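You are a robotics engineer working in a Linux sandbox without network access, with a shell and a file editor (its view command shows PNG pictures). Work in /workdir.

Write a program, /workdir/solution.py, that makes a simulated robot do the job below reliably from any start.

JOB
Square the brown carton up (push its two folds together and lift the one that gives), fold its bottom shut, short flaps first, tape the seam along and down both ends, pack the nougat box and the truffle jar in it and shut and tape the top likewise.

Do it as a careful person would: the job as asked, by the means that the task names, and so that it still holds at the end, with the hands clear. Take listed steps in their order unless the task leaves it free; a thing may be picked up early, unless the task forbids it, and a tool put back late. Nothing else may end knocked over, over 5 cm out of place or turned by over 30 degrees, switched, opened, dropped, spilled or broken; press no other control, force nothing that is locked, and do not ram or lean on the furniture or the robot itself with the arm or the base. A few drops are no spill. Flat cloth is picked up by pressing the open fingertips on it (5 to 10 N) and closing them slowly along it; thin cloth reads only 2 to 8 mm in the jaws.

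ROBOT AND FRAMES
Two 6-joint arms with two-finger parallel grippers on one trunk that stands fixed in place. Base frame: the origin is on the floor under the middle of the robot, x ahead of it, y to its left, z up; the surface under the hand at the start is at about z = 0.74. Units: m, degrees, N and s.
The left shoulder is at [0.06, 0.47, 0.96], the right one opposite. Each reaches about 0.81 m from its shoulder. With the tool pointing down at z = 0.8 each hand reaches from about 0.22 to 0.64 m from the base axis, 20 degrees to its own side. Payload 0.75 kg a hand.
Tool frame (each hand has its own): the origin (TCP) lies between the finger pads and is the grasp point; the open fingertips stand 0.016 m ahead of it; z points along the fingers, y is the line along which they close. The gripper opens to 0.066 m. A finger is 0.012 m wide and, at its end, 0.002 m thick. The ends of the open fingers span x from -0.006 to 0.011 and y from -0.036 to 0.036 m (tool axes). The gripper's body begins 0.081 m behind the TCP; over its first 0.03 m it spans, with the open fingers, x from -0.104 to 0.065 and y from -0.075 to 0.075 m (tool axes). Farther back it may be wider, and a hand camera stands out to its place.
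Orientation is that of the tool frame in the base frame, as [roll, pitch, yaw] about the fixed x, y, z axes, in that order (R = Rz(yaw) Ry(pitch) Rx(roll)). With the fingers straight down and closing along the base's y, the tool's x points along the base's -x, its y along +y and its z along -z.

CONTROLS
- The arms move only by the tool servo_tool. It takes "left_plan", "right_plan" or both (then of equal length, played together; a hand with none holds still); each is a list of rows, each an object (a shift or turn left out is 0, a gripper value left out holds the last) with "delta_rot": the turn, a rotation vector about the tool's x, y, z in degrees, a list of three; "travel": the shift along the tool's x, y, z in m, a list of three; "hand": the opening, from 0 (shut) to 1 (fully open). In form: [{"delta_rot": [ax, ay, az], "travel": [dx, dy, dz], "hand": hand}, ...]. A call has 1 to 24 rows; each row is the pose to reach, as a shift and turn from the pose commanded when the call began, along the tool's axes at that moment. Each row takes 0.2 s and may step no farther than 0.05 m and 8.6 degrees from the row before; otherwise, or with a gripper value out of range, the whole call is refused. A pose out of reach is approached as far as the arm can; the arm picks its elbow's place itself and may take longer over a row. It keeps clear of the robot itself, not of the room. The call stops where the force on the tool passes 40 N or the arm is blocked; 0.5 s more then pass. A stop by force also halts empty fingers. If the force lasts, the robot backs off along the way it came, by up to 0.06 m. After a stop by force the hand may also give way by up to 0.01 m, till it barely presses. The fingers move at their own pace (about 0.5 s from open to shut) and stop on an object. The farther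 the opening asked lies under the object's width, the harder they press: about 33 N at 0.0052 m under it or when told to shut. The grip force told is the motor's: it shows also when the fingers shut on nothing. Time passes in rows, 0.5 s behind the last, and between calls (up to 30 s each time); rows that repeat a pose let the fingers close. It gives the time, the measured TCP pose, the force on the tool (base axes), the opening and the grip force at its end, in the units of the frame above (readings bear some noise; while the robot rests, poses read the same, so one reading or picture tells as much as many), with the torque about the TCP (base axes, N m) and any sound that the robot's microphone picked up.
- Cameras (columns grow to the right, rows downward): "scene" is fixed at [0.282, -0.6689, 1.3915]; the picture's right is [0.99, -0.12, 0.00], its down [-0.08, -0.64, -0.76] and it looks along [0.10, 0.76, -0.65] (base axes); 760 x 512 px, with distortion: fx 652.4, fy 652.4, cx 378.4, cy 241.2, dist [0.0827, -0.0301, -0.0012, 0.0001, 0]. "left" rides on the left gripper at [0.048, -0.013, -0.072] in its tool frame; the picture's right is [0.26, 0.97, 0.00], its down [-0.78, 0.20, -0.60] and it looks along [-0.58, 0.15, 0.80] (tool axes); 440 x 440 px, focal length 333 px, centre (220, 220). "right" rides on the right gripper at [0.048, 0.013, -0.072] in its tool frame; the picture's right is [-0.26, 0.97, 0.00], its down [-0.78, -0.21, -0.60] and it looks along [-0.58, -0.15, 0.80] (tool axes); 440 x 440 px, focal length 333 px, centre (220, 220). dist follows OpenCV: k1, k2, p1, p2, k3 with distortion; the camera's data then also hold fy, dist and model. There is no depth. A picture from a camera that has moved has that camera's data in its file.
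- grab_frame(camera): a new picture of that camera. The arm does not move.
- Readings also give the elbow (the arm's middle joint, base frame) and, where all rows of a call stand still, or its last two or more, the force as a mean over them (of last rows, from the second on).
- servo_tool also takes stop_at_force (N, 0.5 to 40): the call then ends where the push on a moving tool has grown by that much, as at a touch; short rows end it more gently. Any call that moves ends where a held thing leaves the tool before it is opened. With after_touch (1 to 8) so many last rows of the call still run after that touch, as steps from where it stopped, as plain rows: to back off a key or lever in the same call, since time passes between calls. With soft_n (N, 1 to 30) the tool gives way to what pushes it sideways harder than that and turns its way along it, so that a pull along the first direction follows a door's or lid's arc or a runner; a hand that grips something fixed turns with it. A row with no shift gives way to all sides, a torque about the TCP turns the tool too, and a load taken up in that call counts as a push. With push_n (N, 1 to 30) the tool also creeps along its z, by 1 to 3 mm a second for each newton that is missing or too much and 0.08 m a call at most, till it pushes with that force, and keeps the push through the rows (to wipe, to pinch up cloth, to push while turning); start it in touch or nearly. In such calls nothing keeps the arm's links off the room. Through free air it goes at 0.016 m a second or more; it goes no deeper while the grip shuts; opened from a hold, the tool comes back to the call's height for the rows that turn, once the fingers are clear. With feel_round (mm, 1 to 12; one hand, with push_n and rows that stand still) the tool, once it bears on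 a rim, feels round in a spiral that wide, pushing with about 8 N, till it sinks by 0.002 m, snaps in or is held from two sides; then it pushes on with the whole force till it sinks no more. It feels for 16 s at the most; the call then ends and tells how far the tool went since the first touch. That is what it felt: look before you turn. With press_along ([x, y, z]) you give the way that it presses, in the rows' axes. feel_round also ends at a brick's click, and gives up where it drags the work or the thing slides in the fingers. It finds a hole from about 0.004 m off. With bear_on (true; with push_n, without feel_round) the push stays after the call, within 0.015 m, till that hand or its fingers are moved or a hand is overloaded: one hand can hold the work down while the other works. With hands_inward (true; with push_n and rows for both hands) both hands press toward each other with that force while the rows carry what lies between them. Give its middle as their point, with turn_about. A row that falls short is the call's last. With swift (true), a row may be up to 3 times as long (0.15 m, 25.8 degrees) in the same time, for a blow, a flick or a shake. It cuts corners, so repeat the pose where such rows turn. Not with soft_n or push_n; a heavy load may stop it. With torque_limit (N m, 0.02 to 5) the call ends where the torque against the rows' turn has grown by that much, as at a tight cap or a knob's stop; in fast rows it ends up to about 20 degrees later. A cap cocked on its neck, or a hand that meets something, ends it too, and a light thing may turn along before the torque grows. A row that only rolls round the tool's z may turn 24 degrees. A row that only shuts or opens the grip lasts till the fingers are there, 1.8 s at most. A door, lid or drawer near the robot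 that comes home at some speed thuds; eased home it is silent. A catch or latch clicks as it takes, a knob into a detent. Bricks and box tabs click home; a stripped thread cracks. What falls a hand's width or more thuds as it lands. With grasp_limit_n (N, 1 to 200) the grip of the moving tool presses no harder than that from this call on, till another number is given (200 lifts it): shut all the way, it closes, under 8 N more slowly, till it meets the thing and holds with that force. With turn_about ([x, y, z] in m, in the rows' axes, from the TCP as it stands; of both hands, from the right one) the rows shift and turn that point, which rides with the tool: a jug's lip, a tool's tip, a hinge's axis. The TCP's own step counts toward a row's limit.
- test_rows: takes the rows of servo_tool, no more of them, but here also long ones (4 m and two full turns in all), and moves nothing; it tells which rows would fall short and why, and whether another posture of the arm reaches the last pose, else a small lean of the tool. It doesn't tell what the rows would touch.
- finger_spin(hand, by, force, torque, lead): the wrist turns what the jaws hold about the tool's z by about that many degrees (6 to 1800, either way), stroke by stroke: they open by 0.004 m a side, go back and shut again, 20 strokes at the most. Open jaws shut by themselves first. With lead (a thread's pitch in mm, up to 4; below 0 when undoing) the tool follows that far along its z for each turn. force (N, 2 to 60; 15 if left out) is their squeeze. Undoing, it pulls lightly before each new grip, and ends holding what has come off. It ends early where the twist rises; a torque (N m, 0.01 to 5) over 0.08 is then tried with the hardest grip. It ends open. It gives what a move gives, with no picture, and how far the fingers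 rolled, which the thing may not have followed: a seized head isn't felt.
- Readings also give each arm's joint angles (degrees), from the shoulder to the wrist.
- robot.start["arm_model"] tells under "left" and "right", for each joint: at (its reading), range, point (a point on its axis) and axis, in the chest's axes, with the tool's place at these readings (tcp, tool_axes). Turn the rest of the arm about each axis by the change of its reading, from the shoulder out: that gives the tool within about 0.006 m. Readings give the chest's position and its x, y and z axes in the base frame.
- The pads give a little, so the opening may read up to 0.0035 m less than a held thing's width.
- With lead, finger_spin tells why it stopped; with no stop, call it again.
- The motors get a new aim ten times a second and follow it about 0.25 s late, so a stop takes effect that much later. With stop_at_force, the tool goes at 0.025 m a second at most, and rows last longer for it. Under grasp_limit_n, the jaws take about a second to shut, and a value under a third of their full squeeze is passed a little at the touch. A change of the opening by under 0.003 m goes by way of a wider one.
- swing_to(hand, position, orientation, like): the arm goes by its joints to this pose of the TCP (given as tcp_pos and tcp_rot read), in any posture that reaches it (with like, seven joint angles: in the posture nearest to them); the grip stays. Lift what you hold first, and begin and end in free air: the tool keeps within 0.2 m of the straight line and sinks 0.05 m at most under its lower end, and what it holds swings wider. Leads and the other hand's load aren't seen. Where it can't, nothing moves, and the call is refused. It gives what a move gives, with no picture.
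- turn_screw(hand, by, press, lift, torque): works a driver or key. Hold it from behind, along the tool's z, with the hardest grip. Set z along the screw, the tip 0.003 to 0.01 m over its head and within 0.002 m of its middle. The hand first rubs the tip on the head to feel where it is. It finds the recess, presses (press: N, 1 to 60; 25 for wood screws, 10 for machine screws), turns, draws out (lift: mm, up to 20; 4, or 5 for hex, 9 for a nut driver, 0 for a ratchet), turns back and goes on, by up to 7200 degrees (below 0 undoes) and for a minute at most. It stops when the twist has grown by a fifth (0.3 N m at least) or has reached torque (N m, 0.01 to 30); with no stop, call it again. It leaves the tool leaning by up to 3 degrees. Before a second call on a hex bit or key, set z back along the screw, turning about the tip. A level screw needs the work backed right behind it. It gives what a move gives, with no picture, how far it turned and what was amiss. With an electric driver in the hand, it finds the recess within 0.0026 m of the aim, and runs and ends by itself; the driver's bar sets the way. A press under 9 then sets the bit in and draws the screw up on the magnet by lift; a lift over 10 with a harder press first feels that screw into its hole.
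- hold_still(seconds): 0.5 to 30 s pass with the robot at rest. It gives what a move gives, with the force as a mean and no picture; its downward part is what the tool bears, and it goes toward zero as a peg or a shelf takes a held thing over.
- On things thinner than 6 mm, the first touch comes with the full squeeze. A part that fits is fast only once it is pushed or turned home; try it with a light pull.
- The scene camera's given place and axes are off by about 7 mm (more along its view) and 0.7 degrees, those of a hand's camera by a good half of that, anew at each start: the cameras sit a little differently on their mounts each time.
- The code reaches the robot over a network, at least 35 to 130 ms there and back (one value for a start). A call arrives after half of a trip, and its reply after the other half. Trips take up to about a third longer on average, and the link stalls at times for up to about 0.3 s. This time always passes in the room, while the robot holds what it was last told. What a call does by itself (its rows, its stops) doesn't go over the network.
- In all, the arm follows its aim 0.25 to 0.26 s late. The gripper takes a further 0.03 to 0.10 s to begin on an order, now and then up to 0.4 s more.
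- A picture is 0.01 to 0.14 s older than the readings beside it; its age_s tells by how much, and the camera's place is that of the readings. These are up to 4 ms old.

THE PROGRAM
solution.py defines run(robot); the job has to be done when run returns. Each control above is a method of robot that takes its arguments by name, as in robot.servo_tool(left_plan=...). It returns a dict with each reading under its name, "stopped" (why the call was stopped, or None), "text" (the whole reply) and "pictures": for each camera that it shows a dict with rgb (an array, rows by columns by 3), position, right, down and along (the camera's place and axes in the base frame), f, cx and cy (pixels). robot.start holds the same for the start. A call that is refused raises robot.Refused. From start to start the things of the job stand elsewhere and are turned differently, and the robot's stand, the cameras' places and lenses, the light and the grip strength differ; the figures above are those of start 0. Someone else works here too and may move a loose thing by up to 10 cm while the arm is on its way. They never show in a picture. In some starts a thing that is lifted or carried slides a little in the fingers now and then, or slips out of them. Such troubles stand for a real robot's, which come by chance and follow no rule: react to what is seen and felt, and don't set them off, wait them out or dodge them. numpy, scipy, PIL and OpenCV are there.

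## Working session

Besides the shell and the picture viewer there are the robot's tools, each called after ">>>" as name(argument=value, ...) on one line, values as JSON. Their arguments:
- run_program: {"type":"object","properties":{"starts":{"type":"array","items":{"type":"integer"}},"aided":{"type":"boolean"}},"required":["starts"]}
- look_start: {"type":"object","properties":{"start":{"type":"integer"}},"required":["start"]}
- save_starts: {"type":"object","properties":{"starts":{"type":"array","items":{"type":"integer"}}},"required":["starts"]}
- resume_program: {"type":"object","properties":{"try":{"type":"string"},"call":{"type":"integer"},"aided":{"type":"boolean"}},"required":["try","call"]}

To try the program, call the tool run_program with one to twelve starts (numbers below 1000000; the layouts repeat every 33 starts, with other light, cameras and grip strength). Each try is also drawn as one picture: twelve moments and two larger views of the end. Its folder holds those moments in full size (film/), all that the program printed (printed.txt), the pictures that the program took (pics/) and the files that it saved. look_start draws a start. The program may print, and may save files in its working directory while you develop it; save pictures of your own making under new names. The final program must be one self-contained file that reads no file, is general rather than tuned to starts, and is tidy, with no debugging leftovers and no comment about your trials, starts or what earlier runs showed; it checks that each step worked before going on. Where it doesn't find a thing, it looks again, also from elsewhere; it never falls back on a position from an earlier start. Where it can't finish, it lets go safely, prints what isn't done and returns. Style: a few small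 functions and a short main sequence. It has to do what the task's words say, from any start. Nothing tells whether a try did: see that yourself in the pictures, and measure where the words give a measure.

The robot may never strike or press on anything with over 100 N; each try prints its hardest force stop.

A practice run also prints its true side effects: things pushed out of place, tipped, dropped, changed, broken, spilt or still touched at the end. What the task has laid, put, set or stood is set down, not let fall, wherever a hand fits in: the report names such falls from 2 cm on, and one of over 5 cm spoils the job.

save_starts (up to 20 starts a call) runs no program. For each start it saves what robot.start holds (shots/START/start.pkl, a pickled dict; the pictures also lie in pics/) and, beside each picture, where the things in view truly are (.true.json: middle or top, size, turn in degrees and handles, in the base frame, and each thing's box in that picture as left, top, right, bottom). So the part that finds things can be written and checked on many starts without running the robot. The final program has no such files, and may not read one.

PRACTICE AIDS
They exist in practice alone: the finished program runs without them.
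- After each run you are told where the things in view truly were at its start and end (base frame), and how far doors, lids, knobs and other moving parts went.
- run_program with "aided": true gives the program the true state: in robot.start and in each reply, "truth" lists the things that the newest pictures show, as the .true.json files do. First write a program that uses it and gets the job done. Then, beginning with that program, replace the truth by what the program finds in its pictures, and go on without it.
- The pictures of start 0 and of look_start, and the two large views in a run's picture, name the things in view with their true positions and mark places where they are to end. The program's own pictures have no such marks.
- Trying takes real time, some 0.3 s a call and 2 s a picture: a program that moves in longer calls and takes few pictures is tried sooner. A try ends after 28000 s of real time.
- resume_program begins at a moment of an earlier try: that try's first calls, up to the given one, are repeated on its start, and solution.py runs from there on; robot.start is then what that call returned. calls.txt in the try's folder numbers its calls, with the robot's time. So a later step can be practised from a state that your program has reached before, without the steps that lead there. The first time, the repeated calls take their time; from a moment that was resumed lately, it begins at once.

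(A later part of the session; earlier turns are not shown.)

```bash
cd /workdir && cat part/7_items.py part/8_carton.py
```

```text
# ---------------------------------------------------------------- taking and setting down

# Where a thing is gripped, its width there, its weight, and balls that fill it.
Grip = namedtuple("Grip", "point width weight balls")
GRIPS = {NOUGAT: Grip(0.027 * Z, 0.05, 1.5, [[x, 0, 0.02, 0.028] for x in (0, -0.045, 0.045)]),
         JAR: Grip(0.056 * Z, 0.05, 1.5, [[0, 0, 0.03, 0.035]]),
         GUN: Grip(np.array([-0.19, 0.034, 0.029]), 0.022, 3,
                   [[-0.11, 0.055, 0.029, 0.06], [-0.01, 0.01, 0.029, 0.03]])}


def arm_for(rig, shape):
    return rig.left if rig.things[shape][1] > 0 else rig.right


def close_on(rig, arm, shape, grip):
    """Grip a thing; the grip is the tool's pose in the thing's frame on the table."""
    rig.grip([arm], OPEN)
    rig.travel(arm, on_table(rig.things[shape], 0.06) @ grip)
    recheck(rig, shape, [arm])
    rig.move({arm: [on_table(rig.things[shape], height) @ grip for height in (0.04, 0)]}, 0.06)
    rig.grip([arm], 0)
    if abs(arm.gap - GRIPS[shape].width) > 0.006:
        raise Trouble(f"the fingers missed the {shape.name}")


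def carry(arm, shape, origin, grip):
    balls = np.array(GRIPS[shape].balls)
    balls[:, :3] = at(np.linalg.inv(grip), balls[:, :3])
    arm.hold((shape, origin, grip), GRIPS[shape].weight, balls)


def lift(rig, arm, shape, grip, height):
    carry(arm, shape, rig.things.pop(shape), grip)
    rig.move({arm: [moved(arm.goal, height * Z)]}, 0.08)


def set_down(rig, arm, place, T, height=0.1):
    """Lower what the hand holds onto its place, where the tool has the pose T, and let go."""
    shape = arm.held[0]
    rig.travel(arm, moved(T, height * Z))
    rig.move({arm: [moved(T, 0.01 * Z)]})
    arm.weight = 0
    rig.move({arm: [(T, -Z)]}, 0.03)
    let_go(rig, arm, shape, place, height)


def let_go(rig, arm, shape, place, height):
    arm.hold(None)
    rig.things[shape] = place
    rig.grip([arm], min(OPEN, GRIPS[shape].width + 0.011))
    rig.move({arm: [moved(arm.goal, height * Z)]})


def free_place(rig, arm, shape, turns):
    """The nearest place on bare table where a thing is out of the way of the work."""
    now = rig.things[shape]
    others, flat = rig.parts(but=shape), flat_parts(rig.things[FLAT])
    work = [block(on_table([*rig.site, 0]), 0, [0.2, 0.36, 0.1])]

    def merit(state):
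        points = np.vstack([at(part.frame, [X + Y, X - Y, Y - X, -X - Y]) for part in shape.parts(state)])
        points[:, 2] = TABLE
        around = np.vstack([points + 0.02 * d for d in (X, -X, Y, -Y)])
        bare = is_table(rig, around) | (distances(around, rig.parts()) < 0.05)
        grip = at(on_table(state), GRIPS[shape].point)
        reach = np.linalg.norm((grip - arm.shoulder)[:2])
        return min(distances(points, work).min() - 0.02, distances(points, flat).min() - 0.1,
                   distances(points, others).min() - 0.08, 0.51 - reach, grip[0] - (0.42 if shape == GUN else 0.31),
                   bare.mean() - 1) - 0.02 * np.linalg.norm(state[:2] - now[:2])

    grid = product(np.arange(0.24, 0.7, 0.03), arm.side * np.arange(0.33, 0.75, 0.03), turns)
    return max([np.r_[spot, now[3:]] for spot in grid] + [now] * (shape != GUN), key=merit)


def put_aside(rig, shape):
    arm = arm_for(rig, shape)
    state = watch(rig, shape, [arm])
    place = free_place(rig, arm, shape, [0])
    if place is not state:
        turns = range(0, 360, max(shape.period, 45))
        grips = [pose(GRIPS[shape].point, rot(Z, turn) @ lean(X, 0)) for turn in turns]
        _, _, first, last = rig.choose(
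            (arm, [on_table(state) @ a, on_table(place) @ b], a, b) for a, b in product(grips, grips))
        close_on(rig, arm, shape, first)
        lift(rig, arm, shape, first, 0.1)
        set_down(rig, arm, place, on_table(place) @ last)
        find(rig, shape, [arm])


def slide_gun(rig, place):
    arm, grip = rig.right, pose(GRIPS[GUN].point, lean(-X, 10))
    watch(rig, GUN, [arm])
    close_on(rig, arm, GUN, grip)
    rig.move({arm: [(arm.goal, Z), (on_table(place) @ grip, Z), on_table(place) @ grip]}, 0.05)
    let_go(rig, arm, GUN, place, 0.1)
    if any(apart(on_table(watch(rig, GUN, [arm])), on_table(place)) > [0.03, 8]):
        raise Trouble("the tape gun did not come to its place")


def put_in(rig, shape, carton):
    """Set a thing into the half of the carton that is farther from its hand."""
    arm = arm_for(rig, shape)
    state = watch(rig, shape, [arm])
    aside, turn, roll = (0.027, 180, 8) if shape == NOUGAT else (0.033, 90, 0)
    spot = at(on_table(carton), -arm.side * aside * Y)
    place = np.r_[spot[:2], carton[2] + arm.side * turn, 2 * BOARD]
    grips = [pose(GRIPS[shape].point, rot(Z, turn) @ lean(X, 12))
             for turn in range(0, 360, max(shape.period, 45))]
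    grip = rig.choose((arm, [on_table(state) @ grip], grip) for grip in grips)[2]
    close_on(rig, arm, shape, grip)
    lift(rig, arm, shape, grip, 0.12)
    rig.travel(rig.other(arm), rig.other(arm).home)
    grip = pose(GRIPS[shape].point, rot(X, arm.side * roll) @ lean(X, 12))
    set_down(rig, arm, place, on_table(place, 0.007 + 0.025 * sin(roll)) @ grip, 0.17)


def is_inside(state, carton):
    x, y, _ = rot(Z, -carton[2]) @ (state[:3] - carton[:3])
    return abs(x) < LENGTH / 2 and abs(y) < WIDTH / 2


def pack(rig, shape):
    carton = watch(rig, CARTON, rig.arms)
    if not is_inside(rig.things[shape], carton):
        put_in(rig, shape, carton)
    for arm in rig.arms[::-1 if shape == JAR else 1]:
        rig.travel(rig.other(arm), rig.other(arm).home)
        rig.travel(arm, arm.facing(on_table(carton)[:3, 3], lean(-arm.side * Y, -27), 0.37))
        state, score = locate(rig.look([arm]), shape, rig.things[shape])
        if score > 0.5 and is_inside(state, carton):
            rig.things[shape] = state
            return
    rig.things[shape] = rig.things[shape] * [1, 1, 1, 0]
    watch(rig, shape, rig.arms)
    raise Trouble(f"the {shape.name} is not in the carton")


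def tidy_up(rig):
    slide_gun(rig, rig.gun_home)
    for arm in rig.arms:
        rig.travel(arm, arm.home)


def ready_gun(rig):
    slide_gun(rig, free_place(rig, rig.right, GUN, [-20]))


# ---------------------------------------------------------------- squaring the carton up

def at_edge(arm, state, across, tilt, forward=0):
    """The shut fingertips against a fold of the flat carton or, across, against its flaps.

    Gives the tool's pose and the direction away from the carton.
    """
    out = on_table(state)[:3, int(across)]
    out = out * arm.side * np.sign(out[1])
    along = arm.side * np.cross(Z, out)
    edge = on_table(state)[:3, 3] + (0.1225 if across else 0.171) * out
    R = rot(Y, forward) @ rot(along, arm.side * tilt) @ lean(along, 0)
    return placing(FINGERTIP, edge, R), out


def flank(rig, edges):
    """Set the fingertips down beside two edges; gives how high each hand feels the table to be."""
    beside = {arm: moved(T, 0.015 * out) for arm, (T, out) in edges.items()}
    for arm, T in beside.items():
        rig.travel(arm, moved(T, 0.06 * Z))
    recheck(rig, FLAT, rig.arms, 0.007)
    rig.grip(rig.arms, 0)
    rig.move({arm: [moved(T, 0.008 * Z), (T, -5 * Z)] for arm, T in beside.items()}, 0.04)
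    return {arm: at(arm.tool(), FINGERTIP)[2] - TABLE for arm in rig.arms}


def line_up(rig):
    """Slide the flat carton between both hands to the work place, its giving fold to the right."""
    for _ in range(6):
        state = watch(rig, FLAT, rig.arms)
        miss = np.r_[rig.site - state[:2], np.clip(wrap(-90 - state[2]), -50, 50), 0, 0, 0]
        if np.linalg.norm(miss[:2]) < 0.025 and abs(miss[2]) < 5:
            return
        across = abs(sin(state[2] + miss[2] / 2)) < 0.7
        edges = {}
        for arm in rig.arms:
            options = [[at_edge(arm, stage, across, *angles) for stage in np.linspace(state, state + miss, 9)]
                       for angles in product((10, 20, 30, 0), (0, -12, 20, 35))]
            edges[arm] = rig.choose((arm, [T for T, _ in way], way) for way in options)[2]
        felt = flank(rig, {arm: way[0] for arm, way in edges.items()})
        rig.move({arm: [(moved(T, (felt[arm] + 0.002) * Z), -4 * out) for T, out in [(arm.goal, 0 * Z)] + way]
                  for arm, way in edges.items()}, 0.05)
        rig.things[FLAT] = state + miss
        rig.move({arm: [arm.goal] + [moved(arm.goal, 0.015 * way[-1][1] + rise * Z) for rise in (0.002, 0.08)]
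                  for arm, way in edges.items()})
    raise Trouble("the flat carton does not come to the work place")


def fold_ways(rig, felt, wall, floor, force):
    """Waypoints at the two folds, with the right wall and the lower one raised by these angles."""
    tilt = np.interp(wall + floor, [18, 70, 100, 130], [30, 48, 48, 65])
    (left, out), (right, _) = [at_edge(arm, rig.things[FLAT], False, tilt) for arm in rig.arms]
    slide = -0.3 * WIDTH * max(0, cos(18) - cos(wall)) * out
    left = moved(left, slide + LENGTH * ((cos(floor) - 1) * out + sin(floor) * Z))
    right = moved(right, slide + WIDTH * ((1 - cos(wall)) * out + sin(wall) * Z))
    push = force * unit(right[:3, 3] - left[:3, 3])
    return {rig.left: (moved(left, (felt[rig.left] + 0.0007) * Z), push),
            rig.right: (moved(right, (felt[rig.right] + 0.005) * Z), -push)}


def check_carton(rig, state):
    """See that the carton has come to this state; if not, go by what was known before."""
    known = dict(rig.things)
    rig.things.pop(FLAT, None)
    rig.things[CARTON] = state
    try:
        if abs(watch(rig, CARTON, rig.arms)[CORNER] - 90) > 15:
            raise Trouble("the carton is not square")
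    except Trouble:
        rig.things = known
        raise


def square(rig):
    """Push the folds together, lift the one that gives, and bend past square so that it stays."""
    line_up(rig)
    edges = {arm: at_edge(arm, rig.things[FLAT], False, 30) for arm in rig.arms}
    ways, out = partial(fold_ways, rig, flank(rig, edges)), edges[rig.left][1]
    rig.move({arm: [moved(T, 0.01 * arm.side * out)] for arm, (T, _) in ways(0, 0, 0).items()})
    rig.sweep(ways, (0, 0, 0), (0, 0, 12), (20, 0, 10), (40, 0, 4), (100, 0, 3), speed=0.04)
    rig.sweep(ways, (100, 0, 3), (93, 10, 2), (90, 48, 2))
    rig.wait(8)
    rig.sweep(ways, (90, 48, 2), (90, 30, 1), (92, 0, 0))
    rig.move({arm: [moved(arm.goal, 0.04 * arm.side * out + 0.004 * Z)] for arm in rig.arms}, 0.03)
    rig.move({arm: [moved(arm.goal, 0.04 * arm.side * out + 0.08 * Z)] for arm in rig.arms})
    check_carton(rig, np.r_[rig.things[FLAT][:3] + 0.02 * out, 90, 88, np.zeros(5)])


def lead(rig, heading_to):
    """Pinch a long flap and by it stand the carton upright on the work place."""
    state = watch(rig, CARTON, rig.arms)
    goal = np.r_[rig.site, state[2] + wrap(heading_to - state[2], 180), 0, state[CORNER:]]
    shares = np.linspace(0, 1, 13)
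    stages = [moved(carton_pose(state + s * (goal - state)), 0.008 * sin(180 * s) * Z) for s in shares]

    def path(wall, end, tilt, roll, bend):
        crease = wall.middle + wall.height * Z
        pinch = pose(0.057 * Z + 0.02 * end, lean(end, tilt) @ rot(Z, roll))
        held = [T @ pose(crease, rot(wall.along, bend * (1 - s) ** 2)) @ pinch
                for s, T in zip(shares, stages)]
        first = pose(at(stages[0], crease + pinch[:3, 3]), held[0][:3, :3])
        return [moved(first, 0.04 * stages[0][:3, 2]), first, *held, moved(held[-1], 0.05 * Z)]

    arm, way = rig.choose(product(rig.arms, [path(*option) for option in product(
        walls(state[CORNER])[::2], (X, -X), (0, 20, 35), (0, 180), (0, state[ROLL] / 4))]))
    rig.travel(arm, way[0])
    glance(rig, [arm])
    rig.grip([arm], 0.04)
    rig.move({arm: way[1:3]}, 0.06)
    rig.grip([arm], 0)
    rig.move({arm: way[3:-1]}, 0.08)
    rig.grip([arm], 0.04)
    rig.move({arm: way[-1:]})
    check_carton(rig, goal)


def stand_up(rig):
    lead(rig, -90)


def turn_for_taping(rig):
    """Turn the seam so that the right arm can take the tape gun along all of it."""
    lead(rig, np.interp(rig.site[0], [0.36, 0.42], [-26, -32]))


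def turn_over(rig):
    """Hold the carton between both hands by its long walls and turn it upside down."""
    state = watch(rig, CARTON, rig.arms)

    def ways(share, rise, off, force):
        place = state[:2] + share * (rig.site - state[:2])
        turn = np.interp(share, [0, 0.3, 0.7, 1], [state[2], -15, -15, -25])
        T = moved(carton_pose(np.r_[place, turn, state[ROLL:]], -180 * share), rise * Z)
        result = {}
        for arm in rig.arms:
            out = arm.side * Y
            R = rot(out, -20) @ axes(-out, Z) @ rot(Y, -25 * T[2, 2])
            result[arm] = (T @ placing(FINGERTIP, (WIDTH / 2 + BOARD + off) * out, R),
                           T[:3, :3] @ out * -force)
        return result

    for arm, (T, _) in ways(0, 0.06, 0.04, 0).items():
        rig.travel(arm, T)
    glance(rig, rig.arms)
    rig.grip(rig.arms, 0.046)
    rig.sweep(ways, (0, 0.06, 0.04, 0), (0, 0, 0.02, 0), (0, 0, 0, 0), (0, 0, 0, 6), (0, 0.015, 0, 6))
    rig.sweep(ways, *[(share, 0.015, 0, 6) for share in np.linspace(0, 1, 4)], speed=0.1)
    rig.sweep(ways, (1, 0.015, 0, 6), (1, 0, 0, 6), (1, 0, 0, 0), (1, 0, 0.03, 0), (1, 0.06, 0.05, 0))
    check_carton(rig, np.r_[rig.site, -25, 0, 90, 90, np.zeros(4)])


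# ---------------------------------------------------------------- flaps

# A flap's place in the carton's state, the middle of its crease and its wall's outward normal.
Hinge = namedtuple("Hinge", "index middle out")


def hinges(rig, state, first):
    """For each hand one of the long flaps (first is 0) or of the short ones (first is 1)."""
    T = carton_pose(state)
    pair = [Hinge(UPPER + i, at(T, middle @ out * out + height * Z), T[:3, :3] @ out)
            for i, (middle, _, out, _, height) in enumerate(walls(state[CORNER]))][first::2]
    return dict(zip(rig.arms, sorted(pair, key=lambda hinge: -hinge.out[1])))


def flap_ways(flaps, turns, angle, radius, force, off=BOARD):
    """Waypoints with the fingertips on the flaps, so far from the crease and off the middle plane."""
    ways = {}
    for arm, hinge in flaps.items():
        normal = cos(angle) * hinge.out + sin(angle) * Z
        spot = hinge.middle + radius * (cos(angle) * Z - sin(angle) * hinge.out) + off * normal
        edge = -0.006 * np.clip(3 * np.sign(off) * normal @ turns[arm][:, 0], -1, 1)
        ways[arm] = placing(FINGERTIP + edge * X, spot, turns[arm]), -force * normal
    return ways


def come_to(rig, ways):
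    """Bring the hands down onto these waypoints from above."""
    for arm, (T, _) in ways.items():
        rig.travel(arm, moved(T, 0.03 * Z - 0.03 * T[:3, 2]))
    glance(rig, list(ways))
    rig.move({arm: [way] for arm, way in ways.items()})


def check_flaps(rig, flaps, least, most):
    rig.move({arm: [moved(arm.goal, 0.04 * Z - 0.04 * arm.goal[:3, 2])] for arm in rig.arms})
    state = watch(rig, CARTON, rig.arms)
    if not all(least < state[hinge.index] < most for hinge in flaps.values()):
        raise Trouble("a flap does not stay where it was folded")


def fold_short_flaps(rig):
    """Fold them in and well past shut, so that they spring back to about level."""
    state = watch(rig, CARTON, rig.arms)
    flaps = hinges(rig, state, 1)
    turns = {arm: lean(hinge.out, 32) for arm, hinge in flaps.items()}
    far = flaps[rig.right].out
    if far[0] > 0.5:  # too far to lean outward: reach in from the side with shut fingers
        turns[rig.right] = lean(np.cross(far, Z), 30) @ rot(X, -10)
        rig.grip([rig.right], 0)
    ways = partial(flap_ways, flaps, turns)
    come_to(rig, ways(0, 0.055, 0, 0.025))
    rig.sweep(ways, (0, 0.055, 0, 0.025), (0, 0.052, 0, BOARD))
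    rig.sweep(ways, (0, 0.052, 0), (20, 0.052, 2), (50, 0.052, 3), (85, 0.052, 3), (115, 0.052, 3),
              (40, 0.052, 0), (50, 0.028, 0), (100, 0.028, 4), (138, 0.028, 7))
    rig.wait(6)
    rig.sweep(ways, (138, 0.028, 7), (100, 0.028, 2), (70, 0.028, 0))
    state[UPPER + 1::2] = 83
    check_flaps(rig, flaps, 55, 120)


def fold_long_flaps(rig):
    """Fold them shut and crease them; they spring back about half way."""
    state = watch(rig, CARTON, rig.arms)
    flaps = hinges(rig, state, 0)
    ways = partial(flap_ways, flaps, {arm: lean(hinge.out, 60) for arm, hinge in flaps.items()})
    start = state[UPPER::2].min() - 20
    under = ways(start, 0.055, 0)
    come_to(rig, {arm: (moved(T, 0.035 * flaps[arm].out), push) for arm, (T, push) in under.items()})
    rig.move({arm: [way] for arm, way in under.items()})
    angles = [start] + [angle for angle in range(0, 91, 15) if angle > start]
    rig.sweep(ways, *[(angle, 0.055, np.clip(angle / 10, 0, 4)) for angle in angles])
    rig.wait(4)
    rig.sweep(ways, (90, 0.055, 4), (70, 0.055, 0), (30, 0.055, 0))
    state[UPPER::2] = 48
    check_flaps(rig, flaps, 33, 100)


def spread_flaps(rig):
    """Bend the long flaps outward to let the hands in."""
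    state = watch(rig, CARTON, rig.arms)
    flaps = hinges(rig, state, 0)
    turns = {arm: lean(hinge.out, 35) @ rot(Z, 180 * (arm is rig.left)) for arm, hinge in flaps.items()}
    ways = partial(flap_ways, flaps, turns)
    come_to(rig, ways(0, 0.095, 0, -0.028))
    rig.sweep(ways, (0, 0.095, 0, -0.028), (0, 0.058, 0, -0.028), (-30, 0.055, -2, -BOARD),
              (-110, 0.055, -4, -BOARD))
    rig.wait(4)
    rig.sweep(ways, (-110, 0.055, -4, -BOARD), (-90, 0.055, 0, -BOARD), (-30, 0.055, 0, -BOARD))
    state[UPPER::2] = -62
    check_flaps(rig, flaps, -100, -45)
```

```bash
cd /workdir && cat part/9_tape.py part/9z_main.py src/dev.py
```

```text
# ---------------------------------------------------------------- taping

ROLLER, TAIL = 0.012, 0.047  # the roller's radius; how far the tape goes down each end
SLANT = 35  # of the fingers on the handle; the gun's weight may pull it on to 53
HANDLE = np.array([-0.19, 0.034, 0, 0, SLANT, 0])


def gun_grip(state):
    """The tool's pose in the gun's frame: its place, and its turns about x, y and z."""
    return pose(state[:3], rot([state[3], 0, state[5]]) @ lean(X, -state[4]))


def grip_seen(rig, expected=HANDLE, tape=GLOSSY):
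    """How far the gun has slid and drooped in the right hand, by that hand's camera."""
    view, = rig.look([rig.right])
    held = Shape("held gun", lambda state: gun_parts(view.tool @ np.linalg.inv(gun_grip(state)), tape),
                 (0.01, 0.001, 0.003, 1, 4, 1), 0)
    changes = np.array([[-slide, 0, 0, 0, droop, 0] for slide, droop in product(range(6), range(6))])
    change = max(changes, key=lambda change: agreement([view], held.parts(expected + change * held.spread))
                 - 0.01 * np.linalg.norm(change))
    state = fit([view], held, expected + change * held.spread)
    if agreement([view], held.parts(state)) < 0.7:
        raise Trouble("the tape gun does not sit in the hand")
    carry(rig.right, GUN, rig.right.held[1], moved(gun_grip(state), 0.029 * Z))
    return state


def take_gun(rig):
    arm, grip = rig.right, pose(GRIPS[GUN].point, lean(X, -SLANT))
    watch(rig, GUN, [arm])
    close_on(rig, arm, GUN, grip)
    lift(rig, arm, GUN, grip, 0.19)


def lay_gun_down(rig):
    """Set the drooping roller on the table, then lower the handle round it."""
    arm, place, foot = rig.right, rig.right.held[1], np.array([ROLLER, 0, -0.029])
    rig.travel(arm, on_table(place, 0.19) @ gun_grip(HANDLE))
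    state = grip_seen(rig)
    path = [on_table(place, 0.029) @ pose(foot + rot(Y, droop) @ (state[:3] - foot), lean(X, -SLANT))
            for droop in np.linspace(state[4] - SLANT, 0, 6)]
    rig.move({arm: [moved(path[0], 0.04 * Z), path[0]]}, 0.06)
    arm.weight = 0
    rig.move({arm: path[1:]}, 0.05)
    let_go(rig, arm, GUN, place, 0.1)


def pressing(top, out, aside, tilt, height, force):
    """A waypoint with the open fingertips over the carton's top, so far from its middle."""
    return top @ placing(FINGERTIP + 0.008 * X, aside * out + height * Z, lean(out, tilt)), -force * Z


def hold_shut(rig, top):
    """Press both long flaps down near one end, a finger on each."""
    arm = rig.left
    rig.grip([arm], OPEN)
    come_to(rig, {arm: pressing(top, -X, 0.05, 55, 0.06, 0)})
    for angle in range(50, 91, 10):
        arm.opening = WIDTH + BOARD - 0.108 * sin(angle)
        rig.move({arm: [pressing(top, -X, 0.05, 55, 0.054 * cos(angle), 0.3 * (angle - 40))]}, 0.04)
    rig.move({arm: [(arm.goal, -20 * Z)]})


def hold_aside(rig, top):
    """Leave the seam free and hold the carton down beside it."""
    arm = rig.left
    rig.move({arm: [arm.goal, moved(arm.goal, 0.05 * Z)]})
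    rig.grip([arm], OPEN)
    rig.travel(arm, pressing(top, Y, 0.08, 50, 0.07, 0)[0])
    rig.move({arm: [pressing(top, Y, 0.058, 50, *stage) for stage in ((0.02, 0), (0, 0), (0, 20))]}, 0.05)


def draw_tape(rig, top):
    """Roll the tape up the far end, along the seam and down the near end, and cut it there."""
    arm, state = rig.right, grip_seen(rig)
    grip, end = gun_grip(state), LENGTH / 2 + BOARD + ROLLER

    def way(x, z, slope, push_x=0, push_z=0):
        return top @ pose([x, 0, z], rot(Y, slope) @ rot(X, 90)) @ grip, top[:3, :3] @ [push_x, 0, push_z]

    def roll(*stages):
        rig.move({arm: [way(*stage) for stage in stages]}, 0.04)

    rig.travel(arm, moved(way(end + 0.03, -TAIL, 85)[0], -0.1 * top[:3, 1]))
    grip = gun_grip(grip_seen(rig, state, TAPE))
    arm.contact = np.linalg.inv(grip)[:3, 3]
    hold_shut(rig, top)
    rig.heard = ""
    for force in (7.5, 9, 11):
        if "rip" not in rig.heard:
            roll((end + 0.025, -TAIL, 92), (end + 0.003, -TAIL, 99), (end, -TAIL, 99, -force),
                 (end, -0.009, 99, -force), (end, -0.006, 98))
    roll((end, 0.014, 92), (0.087, 0.015, 80), (0.084, ROLLER, 76, -1, -6), (0.03, ROLLER, 70, -1, -6))
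    hold_aside(rig, top)
    roll((-0.04, ROLLER, 55, -1, -6), (-0.088, ROLLER, 40, -1, -6), (-0.1, 0.013, 38),
         (-end - 0.014, ROLLER, 35), (-end - 0.014, -0.02, 35), (-end, -0.02, 35, 6.5),
         (-end, -TAIL, 35, 6.5, -1), (-end, -TAIL, 46, 6), (-end, -TAIL, 56, 4), (-end - 0.03, -TAIL, 56))
    roll((-end - 0.03, 0.03, 60))
    arm.contact = FINGERTIP
    rig.move({rig.left: [rig.left.goal, moved(rig.left.goal, 0.08 * Z + 0.04 * top[:3, 1])]})


def shows_tape(view, points, across):
    """At which of these points a strip is warmer in colour than the card on both sides of it."""
    rgb = cv2.blur(view.rgb, (5, 5)) + 4
    pixels = view.pixels(points + np.outer([-0.01, 0.01, -0.045, 0.045], across)[:, None])
    warmth = cv2.remap(np.log(rgb[..., 0] / rgb[..., 2]), np.float32(pixels), None, cv2.INTER_LINEAR)
    return warmth[:2].min(0) - warmth[2:].max(0) > 0.08


def check_tape(rig):
    """Look at the seam and at both ends."""
    state = watch(rig, CARTON, rig.arms)
    ends, across, covered = hinges(rig, state, 1), on_table(state)[:3, 1], False
    seam = np.linspace(*[hinge.middle + 0.005 * Z for hinge in ends.values()], 14)[1:-1]
    for arm, (_, edge, out) in ends.items():
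        poses = islice(viewpoints(rig, arm, edge, 0.22), 60)
        rig.travel(arm, max(poses, key=lambda T: unit((T @ arm.mount)[:3, 3] - edge) @ out))
        view, = rig.look([arm])
        rig.travel(arm, arm.home)
        covered |= shows_tape(view, seam, across)
        if shows_tape(view, edge - np.outer([0.008, 0.016, 0.024], Z), across).mean() < 1:
            raise Trouble("the tape does not go down an end")
    if covered.mean() < 0.8:
        raise Trouble("the tape does not cover the seam")


def tape(rig):
    state = watch(rig, CARTON, rig.arms)
    take_gun(rig)
    draw_tape(rig, carton_pose(state) @ pose(0.052 * Z))
    rig.things[CARTON][UPPER:] = 90
    rig.travel(rig.left, rig.left.home)
    lay_gun_down(rig)
    check_tape(rig)


# ---------------------------------------------------------------- the job

TRIES = 4
STEPS = [("finding the things", survey), ("moving the tape gun aside", ready_gun),
         ("moving the truffle jar aside", partial(put_aside, shape=JAR)),
         ("moving the nougat box aside", partial(put_aside, shape=NOUGAT)), ("lining up", line_up),
         ("squaring the carton", square), ("standing it up", stand_up),
         ("folding the short bottom flaps", fold_short_flaps), ("turning the carton", turn_for_taping),
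         ("folding the long bottom flaps", fold_long_flaps), ("taping the bottom", tape),
         ("turning the carton over", turn_over), ("spreading the long flaps", spread_flaps),
         ("packing the nougat box", partial(pack, shape=NOUGAT)),
         ("packing the truffle jar", partial(pack, shape=JAR)),
         ("folding the short top flaps", fold_short_flaps),
         ("folding the long top flaps", fold_long_flaps), ("taping the top", tape),
         ("putting the tape gun back", tidy_up)]


def back_off(rig):
    """Take the hands off the work and put back what they hold."""
    rig.relax()
    for arm in rig.arms:
        arm.contact = FINGERTIP
        if not arm.held:
            rig.grip([arm], min(OPEN, arm.gap + 0.012))
        rig.move({arm: [moved(arm.goal, 0.03 * Z - 0.04 * arm.goal[:3, 2])]}, 0.05)
    for arm in rig.arms:
        if arm.held and arm.held[0] == GUN:
            lay_gun_down(rig)
        elif arm.held:
            set_down(rig, arm, arm.held[1], on_table(arm.held[1]) @ arm.held[2])
        rig.travel(arm, arm.home)


def works(rig, name, step):
    try:
        step(rig)
    except (Trouble, rig.robot.Refused) as trouble:
        print(f"While {name}: {trouble}.")
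        return False
    return True


def attempt(rig, name, step):
    for _ in range(TRIES):
        if works(rig, name, step):
            return True
        if not any(works(rig, "backing off", back_off) for _ in range(TRIES)):
            break
    return False


def run(robot):
    rig = Rig(robot)
    for i, (name, step) in enumerate(STEPS):
        if not attempt(rig, name, step):
            print("Not done:", ", ".join(name for name, _ in STEPS[i:]))
            break


# ================================================================ DEV WRAPPER
import pickle as _pk, sys as _sys, glob as _glob, builtins as _bi, traceback as _tb, time as _time
np.set_printoptions(precision=3, suppress=True, linewidth=220)
_out = open('out.txt', 'w'); TRIES = DEV.get('tries', 2)
def print(*a): _bi.print(*a, file=_out, flush=True)
def _things(rep):
    t = rep.get('truth') or []
    return {x['name']: x for x in (t['things'] if isinstance(t, dict) else t)}
def true_carton(T):
    a = next((t['now'] if 'back' not in n else 180 - t['now'] for n, t in T.items() if 'wall' in n), None)
    if a is None: return None
    P = []; Q = []
    for w, W in zip(['front', 'right', 'back', 'left'], walls(a)):
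        for name, key, p in ((f'brown carton {w} wall' if w != 'front' else 'brown carton', 'centre', W.middle), (f'brown carton {w} bottom flap', 'pivot', W.middle + W.height * Z), (f'brown carton {w} top flap', 'pivot', W.middle - W.height * Z)):
            if name in T: P.append(p); Q.append(T[name][key])
    if len(P) < 4: return None
    P = np.array(P); Q = np.array(Q); R = Rotation.align_vectors(Q - Q.mean(0), P - P.mean(0))[0].as_matrix()
    fl = [T.get(f'brown carton {w} {e} flap', {}).get('now', np.nan) for e in ('bottom', 'top') for w in ['front', 'right', 'back', 'left']]
    return pose(Q.mean(0) - R @ P.mean(0), R), a, np.array(fl)
def _i(v, k=1): return '[' + ' '.join('?' if x != x else str(int(round(x * k))) for x in v) + ']'
def carton_text(T):
    c = true_carton(T)
    if not c: return 'C?'
    return f'C{_i(c[0][:3, 3], 1000)} h{heading(c[0][:3, 0]):.0f} up{np.degrees(np.arccos(np.clip(c[0][2, 2], -1, 1))):.0f} a{c[1]:.0f} B{_i(c[2][:4])} T{_i(c[2][4:])}'
class Spy:
    def __init__(s, robot): s.r = robot; s.start = robot.start; s.Refused = robot.Refused; s.n = 0; s.log = []; s.rig = None; s.truth = _things(robot.start); s.t = 0
    def __getattr__(s, name):
        def call(**kw):
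            rep = getattr(s.r, name)(**kw); s.n += 1; s.truth = _things(rep); s.t = rep.get('t', s.t)
            f = _sys._getframe(1); st = []
            while f and f.f_code.co_name not in ('attempt', 'run'): st.append(f'{f.f_code.co_name}:{f.f_lineno}'); f = f.f_back
            e = dict(n=s.n, kind=name, stack=st[::-1], truth=s.truth, cam=kw.get('camera'), rep={k: v for k, v in rep.items() if k not in ('pictures', 'truth')})
            if s.rig: e['arms'] = {a.name: dict(goal=a.goal, push=a.push, aim=a.aim, offsets=a.offsets, mount=a.mount, contact=a.contact, table=a.table_colour, held=a.held and (a.held[0].name,) + tuple(a.held[1:])) for a in s.rig.arms}; e['things'] = {k.name: v.copy() for k, v in s.rig.things.items()}
            s.log.append(e)
            if name == 'servo_tool' and (rep['stopped'] or (any(x.split(':')[0] in DEV.get('snap', ()) for x in st) and not any(x.split(':')[0] in ('travel', 'watch', 'find') for x in st))): s.grab_frame(camera='scene')
            return rep
        return call
_SH = {s.name: s for s in (FLAT, CARTON, NOUGAT, JAR, GUN)}
def _plain(v):
    if isinstance(v, Shape): return ('__shape', v.name)
    if isinstance(v, Part): return ('__part', tuple(v))
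    if isinstance(v, View): return ('__view', {k: x for k, x in v.__dict__.items() if k not in ('arm', 'rgb')})
    if isinstance(v, dict): return {_plain(k): _plain(x) for k, x in v.items()}
    if isinstance(v, tuple) and hasattr(v, '_fields'): return ('__nt', (type(v).__name__, [_plain(x) for x in v]))
    if isinstance(v, (list, tuple)): return type(v)(_plain(x) for x in v)
    return v
def _rich(v):
    if isinstance(v, tuple) and len(v) == 2 and isinstance(v[0], str):
        if v[0] == '__shape': return _SH[v[1]]
        if v[0] == '__part': return Part(*v[1])
        if v[0] == '__nt': return globals()[v[1][0]](*_rich(v[1][1]))
        if v[0] == '__view': o = View.__new__(View); o.__dict__.update(v[1]); return o
    if isinstance(v, dict): return {_rich(k): _rich(x) for k, x in v.items()}
    if isinstance(v, (list, tuple)): return type(v)(_rich(x) for x in v)
    return v
_locate = locate
def locate(views, shape, guess, *a):
    t0 = _time.process_time(); state, score = _locate(views, shape, guess, *a); T = _spy.truth; tr = ''
    _spy.log[-1].setdefault('fits', []).append((shape.name, np.array(guess), state, score, len(views)))
    if _sys._getframe(1).f_code.co_name == 'calibrate' and score > .9: return state, score
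    if 'carton' in shape.name: tr = carton_text(T)
    for n, t in T.items():
        if shape.name in n and 'carton' not in n: tr = f"err {_i((at(on_table(state), [-.1425, .0515, 0] if 'gun' in n else [0, 0, 0]) - t['centre'])[:2], 1000)} yaw {t['yaw']} tilt {t['tilt']} z {t['centre'][2]}"
    print(f'#{_spy.n} {shape.name} {_i(state[:2], 1000)} {_i(state[2:])} s={score:.2f} ({_time.process_time() - t0:.0f}s) | {tr}')
    return state, score
def run(robot):
    global _spy
    spy = _spy = Spy(robot); first = 0
    if robot.start.get('t', 1) > 0:
        key = (robot.start['t'], robot.start['left_tcp_pos'], robot.start['right_tcp_pos'])
        cs = [(np.abs(np.hstack(_pk.load(open(f, 'rb'))) - np.hstack(key)).sum(), f) for f in sorted(_glob.glob('/workdir/runs/*/key*.pkl'))]
        d, f = min(cs); print('resume', f, d); c = _rich(_pk.load(open(f.replace('key', 'ckpt'), 'rb')))
        relax = Rig.relax; Rig.relax = lambda s: None; rig = Rig(spy); Rig.relax = relax
        rig.__dict__.update(c['rig']); spy.n = c['n']; first = DEV.get('first', c['i'])
        for a, d in zip(rig.arms, c['arms']): a.__dict__.update(d)
    else: rig = Rig(spy)
    spy.rig = rig
    try:
        for i, (name, *step) in list(enumerate(STEPS))[first:DEV.get('last', 99) + 1]:
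            if not attempt(rig, name, *step): print('FAILED', name); break
            rig.wait(); r = spy.log[-1]['rep']
            _pk.dump((r['t'], r['left_tcp_pos'], r['right_tcp_pos']), open(f'key{i + 1}.pkl', 'wb'))
            _pk.dump(_plain(dict(i=i + 1, n=spy.n, rig={k: v for k, v in rig.__dict__.items() if k not in ('robot', 'arms', 'left', 'right')}, arms=[a.__dict__ for a in rig.arms])), open(f'ckpt{i + 1}.pkl', 'wb'))
            print(f'DONE {i} {name} call={spy.n} t={spy.t:.0f} {carton_text(spy.truth)}')
            if i == 0: print('site', rig.site, 'back', rig.furniture[-1].frame[0, 3] - .205, [a.offsets.round(1) for a in rig.arms])
    except Exception: print('CRASH', _tb.format_exc()[-900:])
    finally:
        spy.grab_frame(camera='scene'); print('END', spy.n, carton_text(spy.truth)); _pk.dump(spy.log, open('log.pkl', 'wb'))
```

```bash
cd /workdir && for t in s.sh o.sh tr.py pic.py calls.py gun.py item.py ov.py ed.py; do echo "--- $t"; cat tools/$t; done; ls runs/062_start39 | head -60
```

```text
--- s.sh
#!/bin/bash
# usage: s.sh [run]: one-line summary for each start, with troubles
cd /workdir; r=${1:-$(ls runs | tail -1 | cut -d_ -f1)}
for d in runs/$r*; do echo "== ${d#runs/} $(grep DONE $d/out.txt | tail -1 | cut -c1-60 | sed 's/ C[[?].*//')"; grep -E "While|FAILED|CRASH|Error|Not done" $d/out.txt | cut -c1-200; done; date +%T
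--- o.sh
#!/bin/bash
# usage: o.sh [run] [grep pattern] [tail]
cd /workdir; r=${1:-$(ls runs | tail -1 | cut -d_ -f1)}; [ "$r" = . ] && r=$(ls runs | tail -1 | cut -d_ -f1)
for d in runs/$r*; do echo "== $d"; grep -E "${2:-.}" $d/out.txt | tail -${3:-40} | cut -c1-230; done; date +%T
--- tr.py
# usage: tr.py run from to   : trace of servo calls
exec(open('/workdir/tools/lib.py').read())
L=load(sys.argv[1]);a,b=int(sys.argv[2]),int(sys.argv[3]);hs=[h for h in('left','right') if len(sys.argv)<5 or h[0] in sys.argv[4]]
for e in L:
    if a<=e['n']<=b and e['kind']=='servo_tool' and (e['rep']['stopped'] or not any(s.startswith(('travel','watch')) for s in e['stack'])):
        st=[s for s in e['stack'] if not s.startswith(('move','send','sweep'))];o=''
        for h in hs:
            A=arm_of(e,h);p=at(A.tool(),A.contact);o+=f" {h[0]}{_i(p,1000)}d{_i(p-at(A.goal,A.contact),1000)}"
        print(f"#{e['n']} {st[-1].split(':')[0][:9]}{o} {carton_text(e['truth'])} {e['rep'].get('heard','')} {e['rep']['stopped'] or ''}")
--- pic.py
# usage: pic.py cols scale [c=l,t,r,b] RUN:n,n,n ...   pictures by call number (nearest at or after n)
exec(open('/workdir/tools/lib.py').read())
A=sys.argv[3:];crop=None
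if A[0].startswith('c='): crop=[int(x) for x in A.pop(0)[2:].split(',')]
ims=[]
for a in A:
    r,ns=a.split(':');L=load(r)
    for n in ns.split(','):
        e=next(e for e in L if e['n']>=int(n) and 'file' in e);im=cv2.imread(e['file'])
        if crop and e['cam']=='scene': im=im[crop[1]:crop[3],crop[0]:crop[2]].copy()
        cv2.putText(im,f"{r[-10:]} #{e['n']}",(3,12),0,0.4,(0,255,255),1);ims.append(im)
mont(ims,'/workdir/view/a.jpg',int(sys.argv[1]),float(sys.argv[2]))
--- calls.py
exec(open('/workdir/tools/lib.py').read())
fn=sys.argv[1]
for r in sys.argv[2:]:
    print(r+':'+','.join(str(e['n']) for e in load(r) if e['kind']=='grab_frame' and len(e['stack'])>2 and [s for s in e['stack'] if not s.startswith(('look','<list'))][-1].startswith(fn)),end=' ')
--- gun.py
# usage: gun.py RUN [from to]: roller position (believed / true) in the carton top's frame during draw_tape
exec(open('/workdir/tools/lib.py').read())
L=load(sys.argv[1]);a,b=(int(sys.argv[2]),int(sys.argv[3])) if len(sys.argv)>2 else (0,9999);last=None
for e in L:
    if a<=e['n']<=b and e['kind']=='servo_tool' and any(s.startswith('draw_tape') for s in e['stack']) and any(s.startswith('roll') for s in e['stack']) and not any(s.startswith('hold_') for s in e['stack']):
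        A=arm_of(e,'right');T=A.tool();st=e['things']['carton'];top=carton_pose(st)@pose(.052*Z);o=f"#{e['n']} want{_i(at(np.linalg.inv(top)@A.goal,A.contact),1000)} F{_i(A.push@top[:3,:3])} read{_i(at(np.linalg.inv(top)@T,A.contact),1000)}"
        g=e['truth'].get('red tape gun');c=true_carton(e['truth'])
        if g and c:
            h=np.array(g['handles'][0]);R=Rotation.align_vectors([unit(g['centre']-h),-T[:3,1]],[unit([.0935,.0175,0]),Y],weights=[np.inf,1])[0].as_matrix()
            G=pose(h+R@[.236,-.034,0],R);hd=st[2]+wrap(heading(c[0][:3,0])-st[2],180);tt=pose(c[0][:3,3]+.052*Z,rot(Z,hd));G=np.linalg.inv(tt)@G
            o+=f" true{_i(G[:3,3],1000)} th{heading(G[::2,0]*[1,-1]):.0f} beta{heading((T[:3,:3].T@R[:,0])[::2]):.0f} C{_i(tt[:3,3]-top[:3,3],1000)} h{hd-st[2]:.0f} {_i(c[2][[0,2,4,6]])}"
        print(o,e['rep'].get('heard',''),e['rep']['stopped'] or '')
--- item.py
# usage: item.py RUN name from to : true track of a thing
exec(open('/workdir/tools/lib.py').read())
last=None
for e in load(sys.argv[1]):
    if int(sys.argv[3])<=e['n']<=int(sys.argv[4]):
        g=next((v for k,v in e['truth'].items() if sys.argv[2] in k),None)
        s=g and f"{_i(g['centre'],1000)} yaw{g['yaw']} tilt{g['tilt']}"
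        if s!=last or e['rep'].get('heard'): print(e['n'],'>'.join(x.split(':')[0] for x in e['stack'] if not x.startswith(('move','send','<')))[-40:],s,'gap',e['read']['left_finger_gap'],e['read']['right_finger_gap'],e['rep'].get('heard',''))
        last=s
--- ov.py
# usage: ov.py cols scale run:n[c] ...   overlays the fit made at call n
exec(open('/workdir/tools/lib.py').read())
ims=[];C={}
for a in sys.argv[3:]:
    run,n=a.split(':');cl=n.endswith('c');n=int(n.rstrip('c'));L=C.setdefault(run,None) or load(run);C[run]=L
    e=next(e for e in L if e['n']==n);name,g,st,sc,k=e['fits'][0]
    for v in views_at(L,n,k)[-4:]:
        parts=SH[name].parts(st) if name in SH else e['parts']
        ims.append(draw(v,[Part(*p) for p in parts]))
        if cl: ims.append(draw(v,[Part(*p) for p in parts],True))
mont(ims,'/workdir/view/a.jpg',int(sys.argv[1]),float(sys.argv[2]))
--- ed.py
import glob
def sub(old,new,count=1):
    hits=[f for f in sorted(glob.glob('/workdir/part/*.py')+['/workdir/src/dev.py']) if old in open(f).read()]
    assert len(hits)==1,(old,hits)
    s=open(hits[0]).read();assert s.count(old)==count,(old,s.count(old));open(hits[0],'w').write(s.replace(old,new))
def put(text):
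    """replace the top-level function or method that text begins with"""
    import re
    text=text.strip('\n');head=text.split('(')[0]+'(';ind=len(head)-len(head.lstrip())
    hits=[f for f in sorted(glob.glob('/workdir/part/*.py')) if '\n'+head in open(f).read()];assert len(hits)==1,(head,hits)
    s=open(hits[0]).read();a=s.index('\n'+head)+1;m=re.compile(r'\n+(?= {0,%d}\S)|\n+\Z'%ind).search(s,a)
    open(hits[0],'w').write(s[:a]+text+s[m.start():])
def cut(name):
    import re
    head='def '+name+'('
    hits=[f for f in sorted(glob.glob('/workdir/part/*.py')) if '\n'+head in open(f).read()];assert len(hits)==1,(head,hits)
    s=open(hits[0]).read();a=s.index('\n'+head)+1;m=re.compile(r'\n+(?=\S)|\n+\Z').search(s,a)
    open(hits[0],'w').write((s[:a]+s[m.end():]).rstrip('\n')+'\n')
calls.txt
ckpt1.pkl
ckpt10.pkl
ckpt11.pkl
ckpt12.pkl
ckpt13.pkl
ckpt14.pkl
ckpt15.pkl
ckpt16.pkl
ckpt17.pkl
ckpt18.pkl
ckpt19.pkl
ckpt2.pkl
ckpt3.pkl
ckpt4.pkl
ckpt5.pkl
ckpt6.pkl
ckpt7.pkl
ckpt8.pkl
ckpt9.pkl
film
film.png
key1.pkl
key10.pkl
key11.pkl
key12.pkl
key13.pkl
key14.pkl
key15.pkl
key16.pkl
key17.pkl
key18.pkl
key19.pkl
key2.pkl
key3.pkl
key4.pkl
key5.pkl
key6.pkl
key7.pkl
key8.pkl
key9.pkl
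log.pkl
out.txt
pics
printed.txt
solution.py
```

```bash
cd /workdir && head -60 runs/062_start39/out.txt | cut -c1-220
```

```text
#110 tape gun [727 -347] [-2] s=0.93 (33s) | 
#110 nougat box [512 326] [-78 0] s=0.97 (4s) | err [-3 5] yaw 102.0 tilt 0 z 0.757
#110 truffle jar [360 -242] [-10 0] s=0.93 (6s) | err [4 3] yaw 146.0 tilt 0 z 0.776
DONE 0 finding the things call=111 t=218 C?
site [ 0.36 -0.02] back 0.6499038105676663 [array([-0.3,  0.2,  0.2,  2.7,  0.2, -1.1]), array([ 0.2,  0. ,  0.3,  0.7, -1.9, -1.9])]
#115 tape gun [725 -351] [-1] s=0.94 (0s) | err [0 3] yaw -2.0 tilt 0 z 0.769
#120 tape gun [724 -347] [-1] s=0.97 (0s) | err [-1 6] yaw -2.0 tilt 0 z 0.769
#130 tape gun [695 -566] [-18] s=0.94 (0s) | err [1 3] yaw -20.0 tilt 0 z 0.769
DONE 1 moving the tape gun aside call=131 t=254 C?
#135 truffle jar [358 -244] [-10 0] s=0.94 (0s) | err [2 1] yaw 146.0 tilt 0 z 0.776
#139 truffle jar [360 -242] [-10 0] s=0.98 (0s) | err [4 3] yaw 146.0 tilt 0 z 0.776
#151 truffle jar [329 -541] [0 0] s=0.98 (0s) | err [4 2] yaw -23.0 tilt 0 z 0.776
DONE 2 moving the truffle jar aside call=152 t=294 C?
#156 nougat box [512 327] [-78 0] s=0.81 (0s) | err [-3 6] yaw 102.0 tilt 0 z 0.757
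#161 nougat box [458 404] [-76 0] s=0.96 (0s) | err [-1 4] yaw 103.0 tilt 0 z 0.757
While moving the nougat box aside: the nougat box is no longer where it was.
#175 nougat box [457 406] [-76 0] s=0.95 (0s) | err [-2 6] yaw 103.0 tilt 0 z 0.757
#180 nougat box [458 402] [-76 0] s=0.99 (0s) | err [-1 2] yaw 103.0 tilt 0 z 0.757
#190 nougat box [449 421] [0 0] s=0.98 (0s) | err [-4 5] yaw -1.0 tilt 0 z 0.757
DONE 3 moving the nougat box aside call=191 t=368 C[451 37 745] h-75 up90 a2 B[0 ? ? 0] T[0 ? ? 0]
#197 flat carton [452 40] [-74 0 0 0] s=0.99 (0s) | C[451 37 746] h-74 up90 a2 B[0 0 0 0] T[0 0 0 0]
#202 flat carton [450 42] [-74 0 0 0] s=0.98 (0s) | C[451 37 746] h-74 up90 a2 B[0 0 0 0] T[0 0 0 0]
#212 flat carton [364 -20] [-90 0 0 0] s=0.99 (0s) | C[363 -23 746] h-90 up90 a2 B[0 0 0 0] T[0 0 0 0]
DONE 4 lining up call=213 t=414 C[363 -23 746] h-90 up90 a2 B[0 0 0 0] T[0 0 0 0]
#219 flat carton [363 -20] [-90 0 0 0] s=0.99 (0s) | C[363 -23 746] h-90 up90 a2 B[0 0 0 0] T[0 0 0 0]
#224 flat carton [363 -20] [-90 0 0 0] s=0.99 (0s) | C[363 -23 746] h-90 up90 a2 B[0 0 0 0] T[0 0 0 0]
While squaring the carton: stopped in row 9 (left hand): the force on the tool passed its limit at 46 N (the readings are from after the stop); the commanded pose is now the measured one.
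#248 flat carton [385 -31] [-85 0 0 0] s=0.99 (0s) | C[384 -35 746] h-86 up90 a2 B[0 0 0 0] T[0 0 0 0]
#253 flat carton [383 -31] [-86 0 0 0] s=0.98 (1s) | C[384 -35 746] h-86 up90 a2 B[0 0 0 0] T[0 0 0 0]
#263 flat carton [363 -19] [-90 0 0 0] s=0.99 (0s) | C[363 -23 746] h-90 up90 a2 B[0 0 0 0] T[0 0 0 0]
#268 flat carton [362 -19] [-90 0 0 0] s=0.99 (0s) | C[363 -23 746] h-90 up90 a2 B[0 0 0 0] T[0 0 0 0]
While squaring the carton: stopped in row 8 (left hand): the force on the tool passed its limit at 49 N (the readings are from after the stop); the commanded pose is now the measured one.
#292 flat carton [385 -32] [-86 0 0 0] s=0.99 (1s) | C[384 -36 746] h-87 up90 a2 B[0 0 0 0] T[0 0 0 0]
#297 flat carton [384 -32] [-87 0 0 0] s=0.98 (1s) | C[384 -36 746] h-87 up90 a2 B[0 0 0 0] T[0 0 0 0]
#307 flat carton [364 -19] [-89 0 0 0] s=0.99 (1s) | C[364 -23 746] h-90 up90 a2 B[0 0 0 0] T[0 0 0 0]
#312 flat carton [363 -19] [-90 0 0 0] s=0.99 (1s) | C[364 -23 746] h-90 up90 a2 B[0 0 0 0] T[0 0 0 0]
#332 carton [365 9] [-91 90 92 0 -3 -2 -1 -1] s=0.99 (1s) | C[364 6 814] h-91 up90 a92 B[0 0 0 0] T[? 0 0 0]
DONE 5 squaring the carton call=333 t=658 C[364 6 814] h-91 up90 a92 B[0 0 0 0] T[? 0 0 0]
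#339 carton [365 9] [-91 90 92 0 -2 -1 -1 -1] s=0.99 (1s) | C[364 6 814] h-91 up90 a92 B[0 0 0 0] T[? 0 0 0]
#354 carton [361 -14] [-90 0 86 0 -1 2 2 -3] s=0.97 (1s) | C[360 -17 861] h-91 up0 a86 B[0 0 0 0] T[1 0 0 0]
#354 carton [361 -14] [-90 0 86 0 -1 2 2 -3] s=0.97 (0s) | C[360 -17 861] h-91 up0 a86 B[0 0 0 0] T[1 0 0 0]
DONE 6 standing it up call=355 t=699 C[360 -17 861] h-91 up0 a86 B[0 0 0 0] T[1 0 0 0]
#361 carton [362 -13] [-90 0 86 0 -1 1 2 -3] s=0.97 (0s) | C[360 -17 861] h-91 up0 a86 B[0 0 0 0] T[1 0 0 0]
#361 carton [362 -13] [-90 0 86 0 -1 1 2 -3] s=0.97 (1s) | C[360 -17 861] h-91 up0 a86 B[0 0 0 0] T[1 0 0 0]
#386 carton [365 -11] [-91 0 87 0 -2 86 0 86] s=0.97 (1s) | C[363 -15 861] h-91 up0 a87 B[-1 83 -1 83] T[0 0 1 0]
#386 carton [365 -11] [-91 0 87 0 -2 89 0 89] s=0.97 (1s) | C[363 -15 861] h-91 up0 a87 B[-1 83 -1 83] T[0 0 1 0]
DONE 7 folding the short bottom flaps call=387 t=764 C[363 -15 861] h-91 up0 a87 B[-1 83 -1 83] T[0 0 1 0]
#393 carton [365 -11] [-90 0 88 0 -2 92 0 92] s=0.97 (1s) | C[363 -15 861] h-91 up0 a87 B[-1 83 -1 83] T[0 0 1 0]
#393 carton [365 -12] [-90 0 88 0 -2 95 0 96] s=0.97 (1s) | C[363 -15 861] h-91 up0 a87 B[-1 83 -1 83] T[0 0 1 0]
#408 carton [359 -21] [-26 0 87 0 0 98 -3 96] s=0.97 (1s) | C[358 -24 861] h-27 up0 a87 B[0 82 -1 83] T[0 0 1 0]
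#408 carton [359 -21] [-26 0 87 0 0 101 -4 96] s=0.97 (1s) | C[358 -24 861] h-27 up0 a87 B[0 82 -1 83] T[0 0 1 0]
DONE 8 turning the carton call=409 t=808 C[358 -24 861] h-27 up0 a87 B[0 82 -1 83] T[0 0 1 0]
#415 carton [359 -21] [-26 0 87 0 0 103 -4 96] s=0.97 (1s) | C[358 -24 861] h-27 up0 a87 B[0 82 -1 83] T[0 0 1 0]
#415 carton [359 -21] [-26 0 87 0 0 105 -4 96] s=0.97 (1s) | C[358 -24 861] h-27 up0 a87 B[0 82 -1 83] T[0 0 1 0]
#439 carton [364 -23] [-26 0 89 0 51 106 52 96] s=0.98 (1s) | C[363 -26 861] h-26 up0 a89 B[51 87 51 87] T[2 0 1 0]
#439 carton [364 -23] [-26 0 89 0 51 107 52 96] s=0.98 (0s) | C[363 -26 861] h-26 up0 a89 B[51 87 51 87] T[2 0 1 0]
DONE 9 folding the long bottom flaps call=440 t=876 C[363 -26 861] h-26 up0 a89 B[51 87 51 87] T[2 0 1 0]
#446 carton [364 -23] [-26 0 89 0 52 107 52 96] s=0.98 (1s) | C[363 -26 861] h-26 up0 a89 B[51 87 51 87] T[2 0 1 0]
#446 carton [364 -23] [-25 0 89 0 52 107 52 96] s=0.98 (1s) | C[363 -26 861] h-26 up0 a89 B[51 87 51 87] T[2 0 1 0]
#451 tape gun [695 -566] [-18] s=0.94 (0s) | err [2 3] yaw -20.0 tilt 0 z 0.769
```

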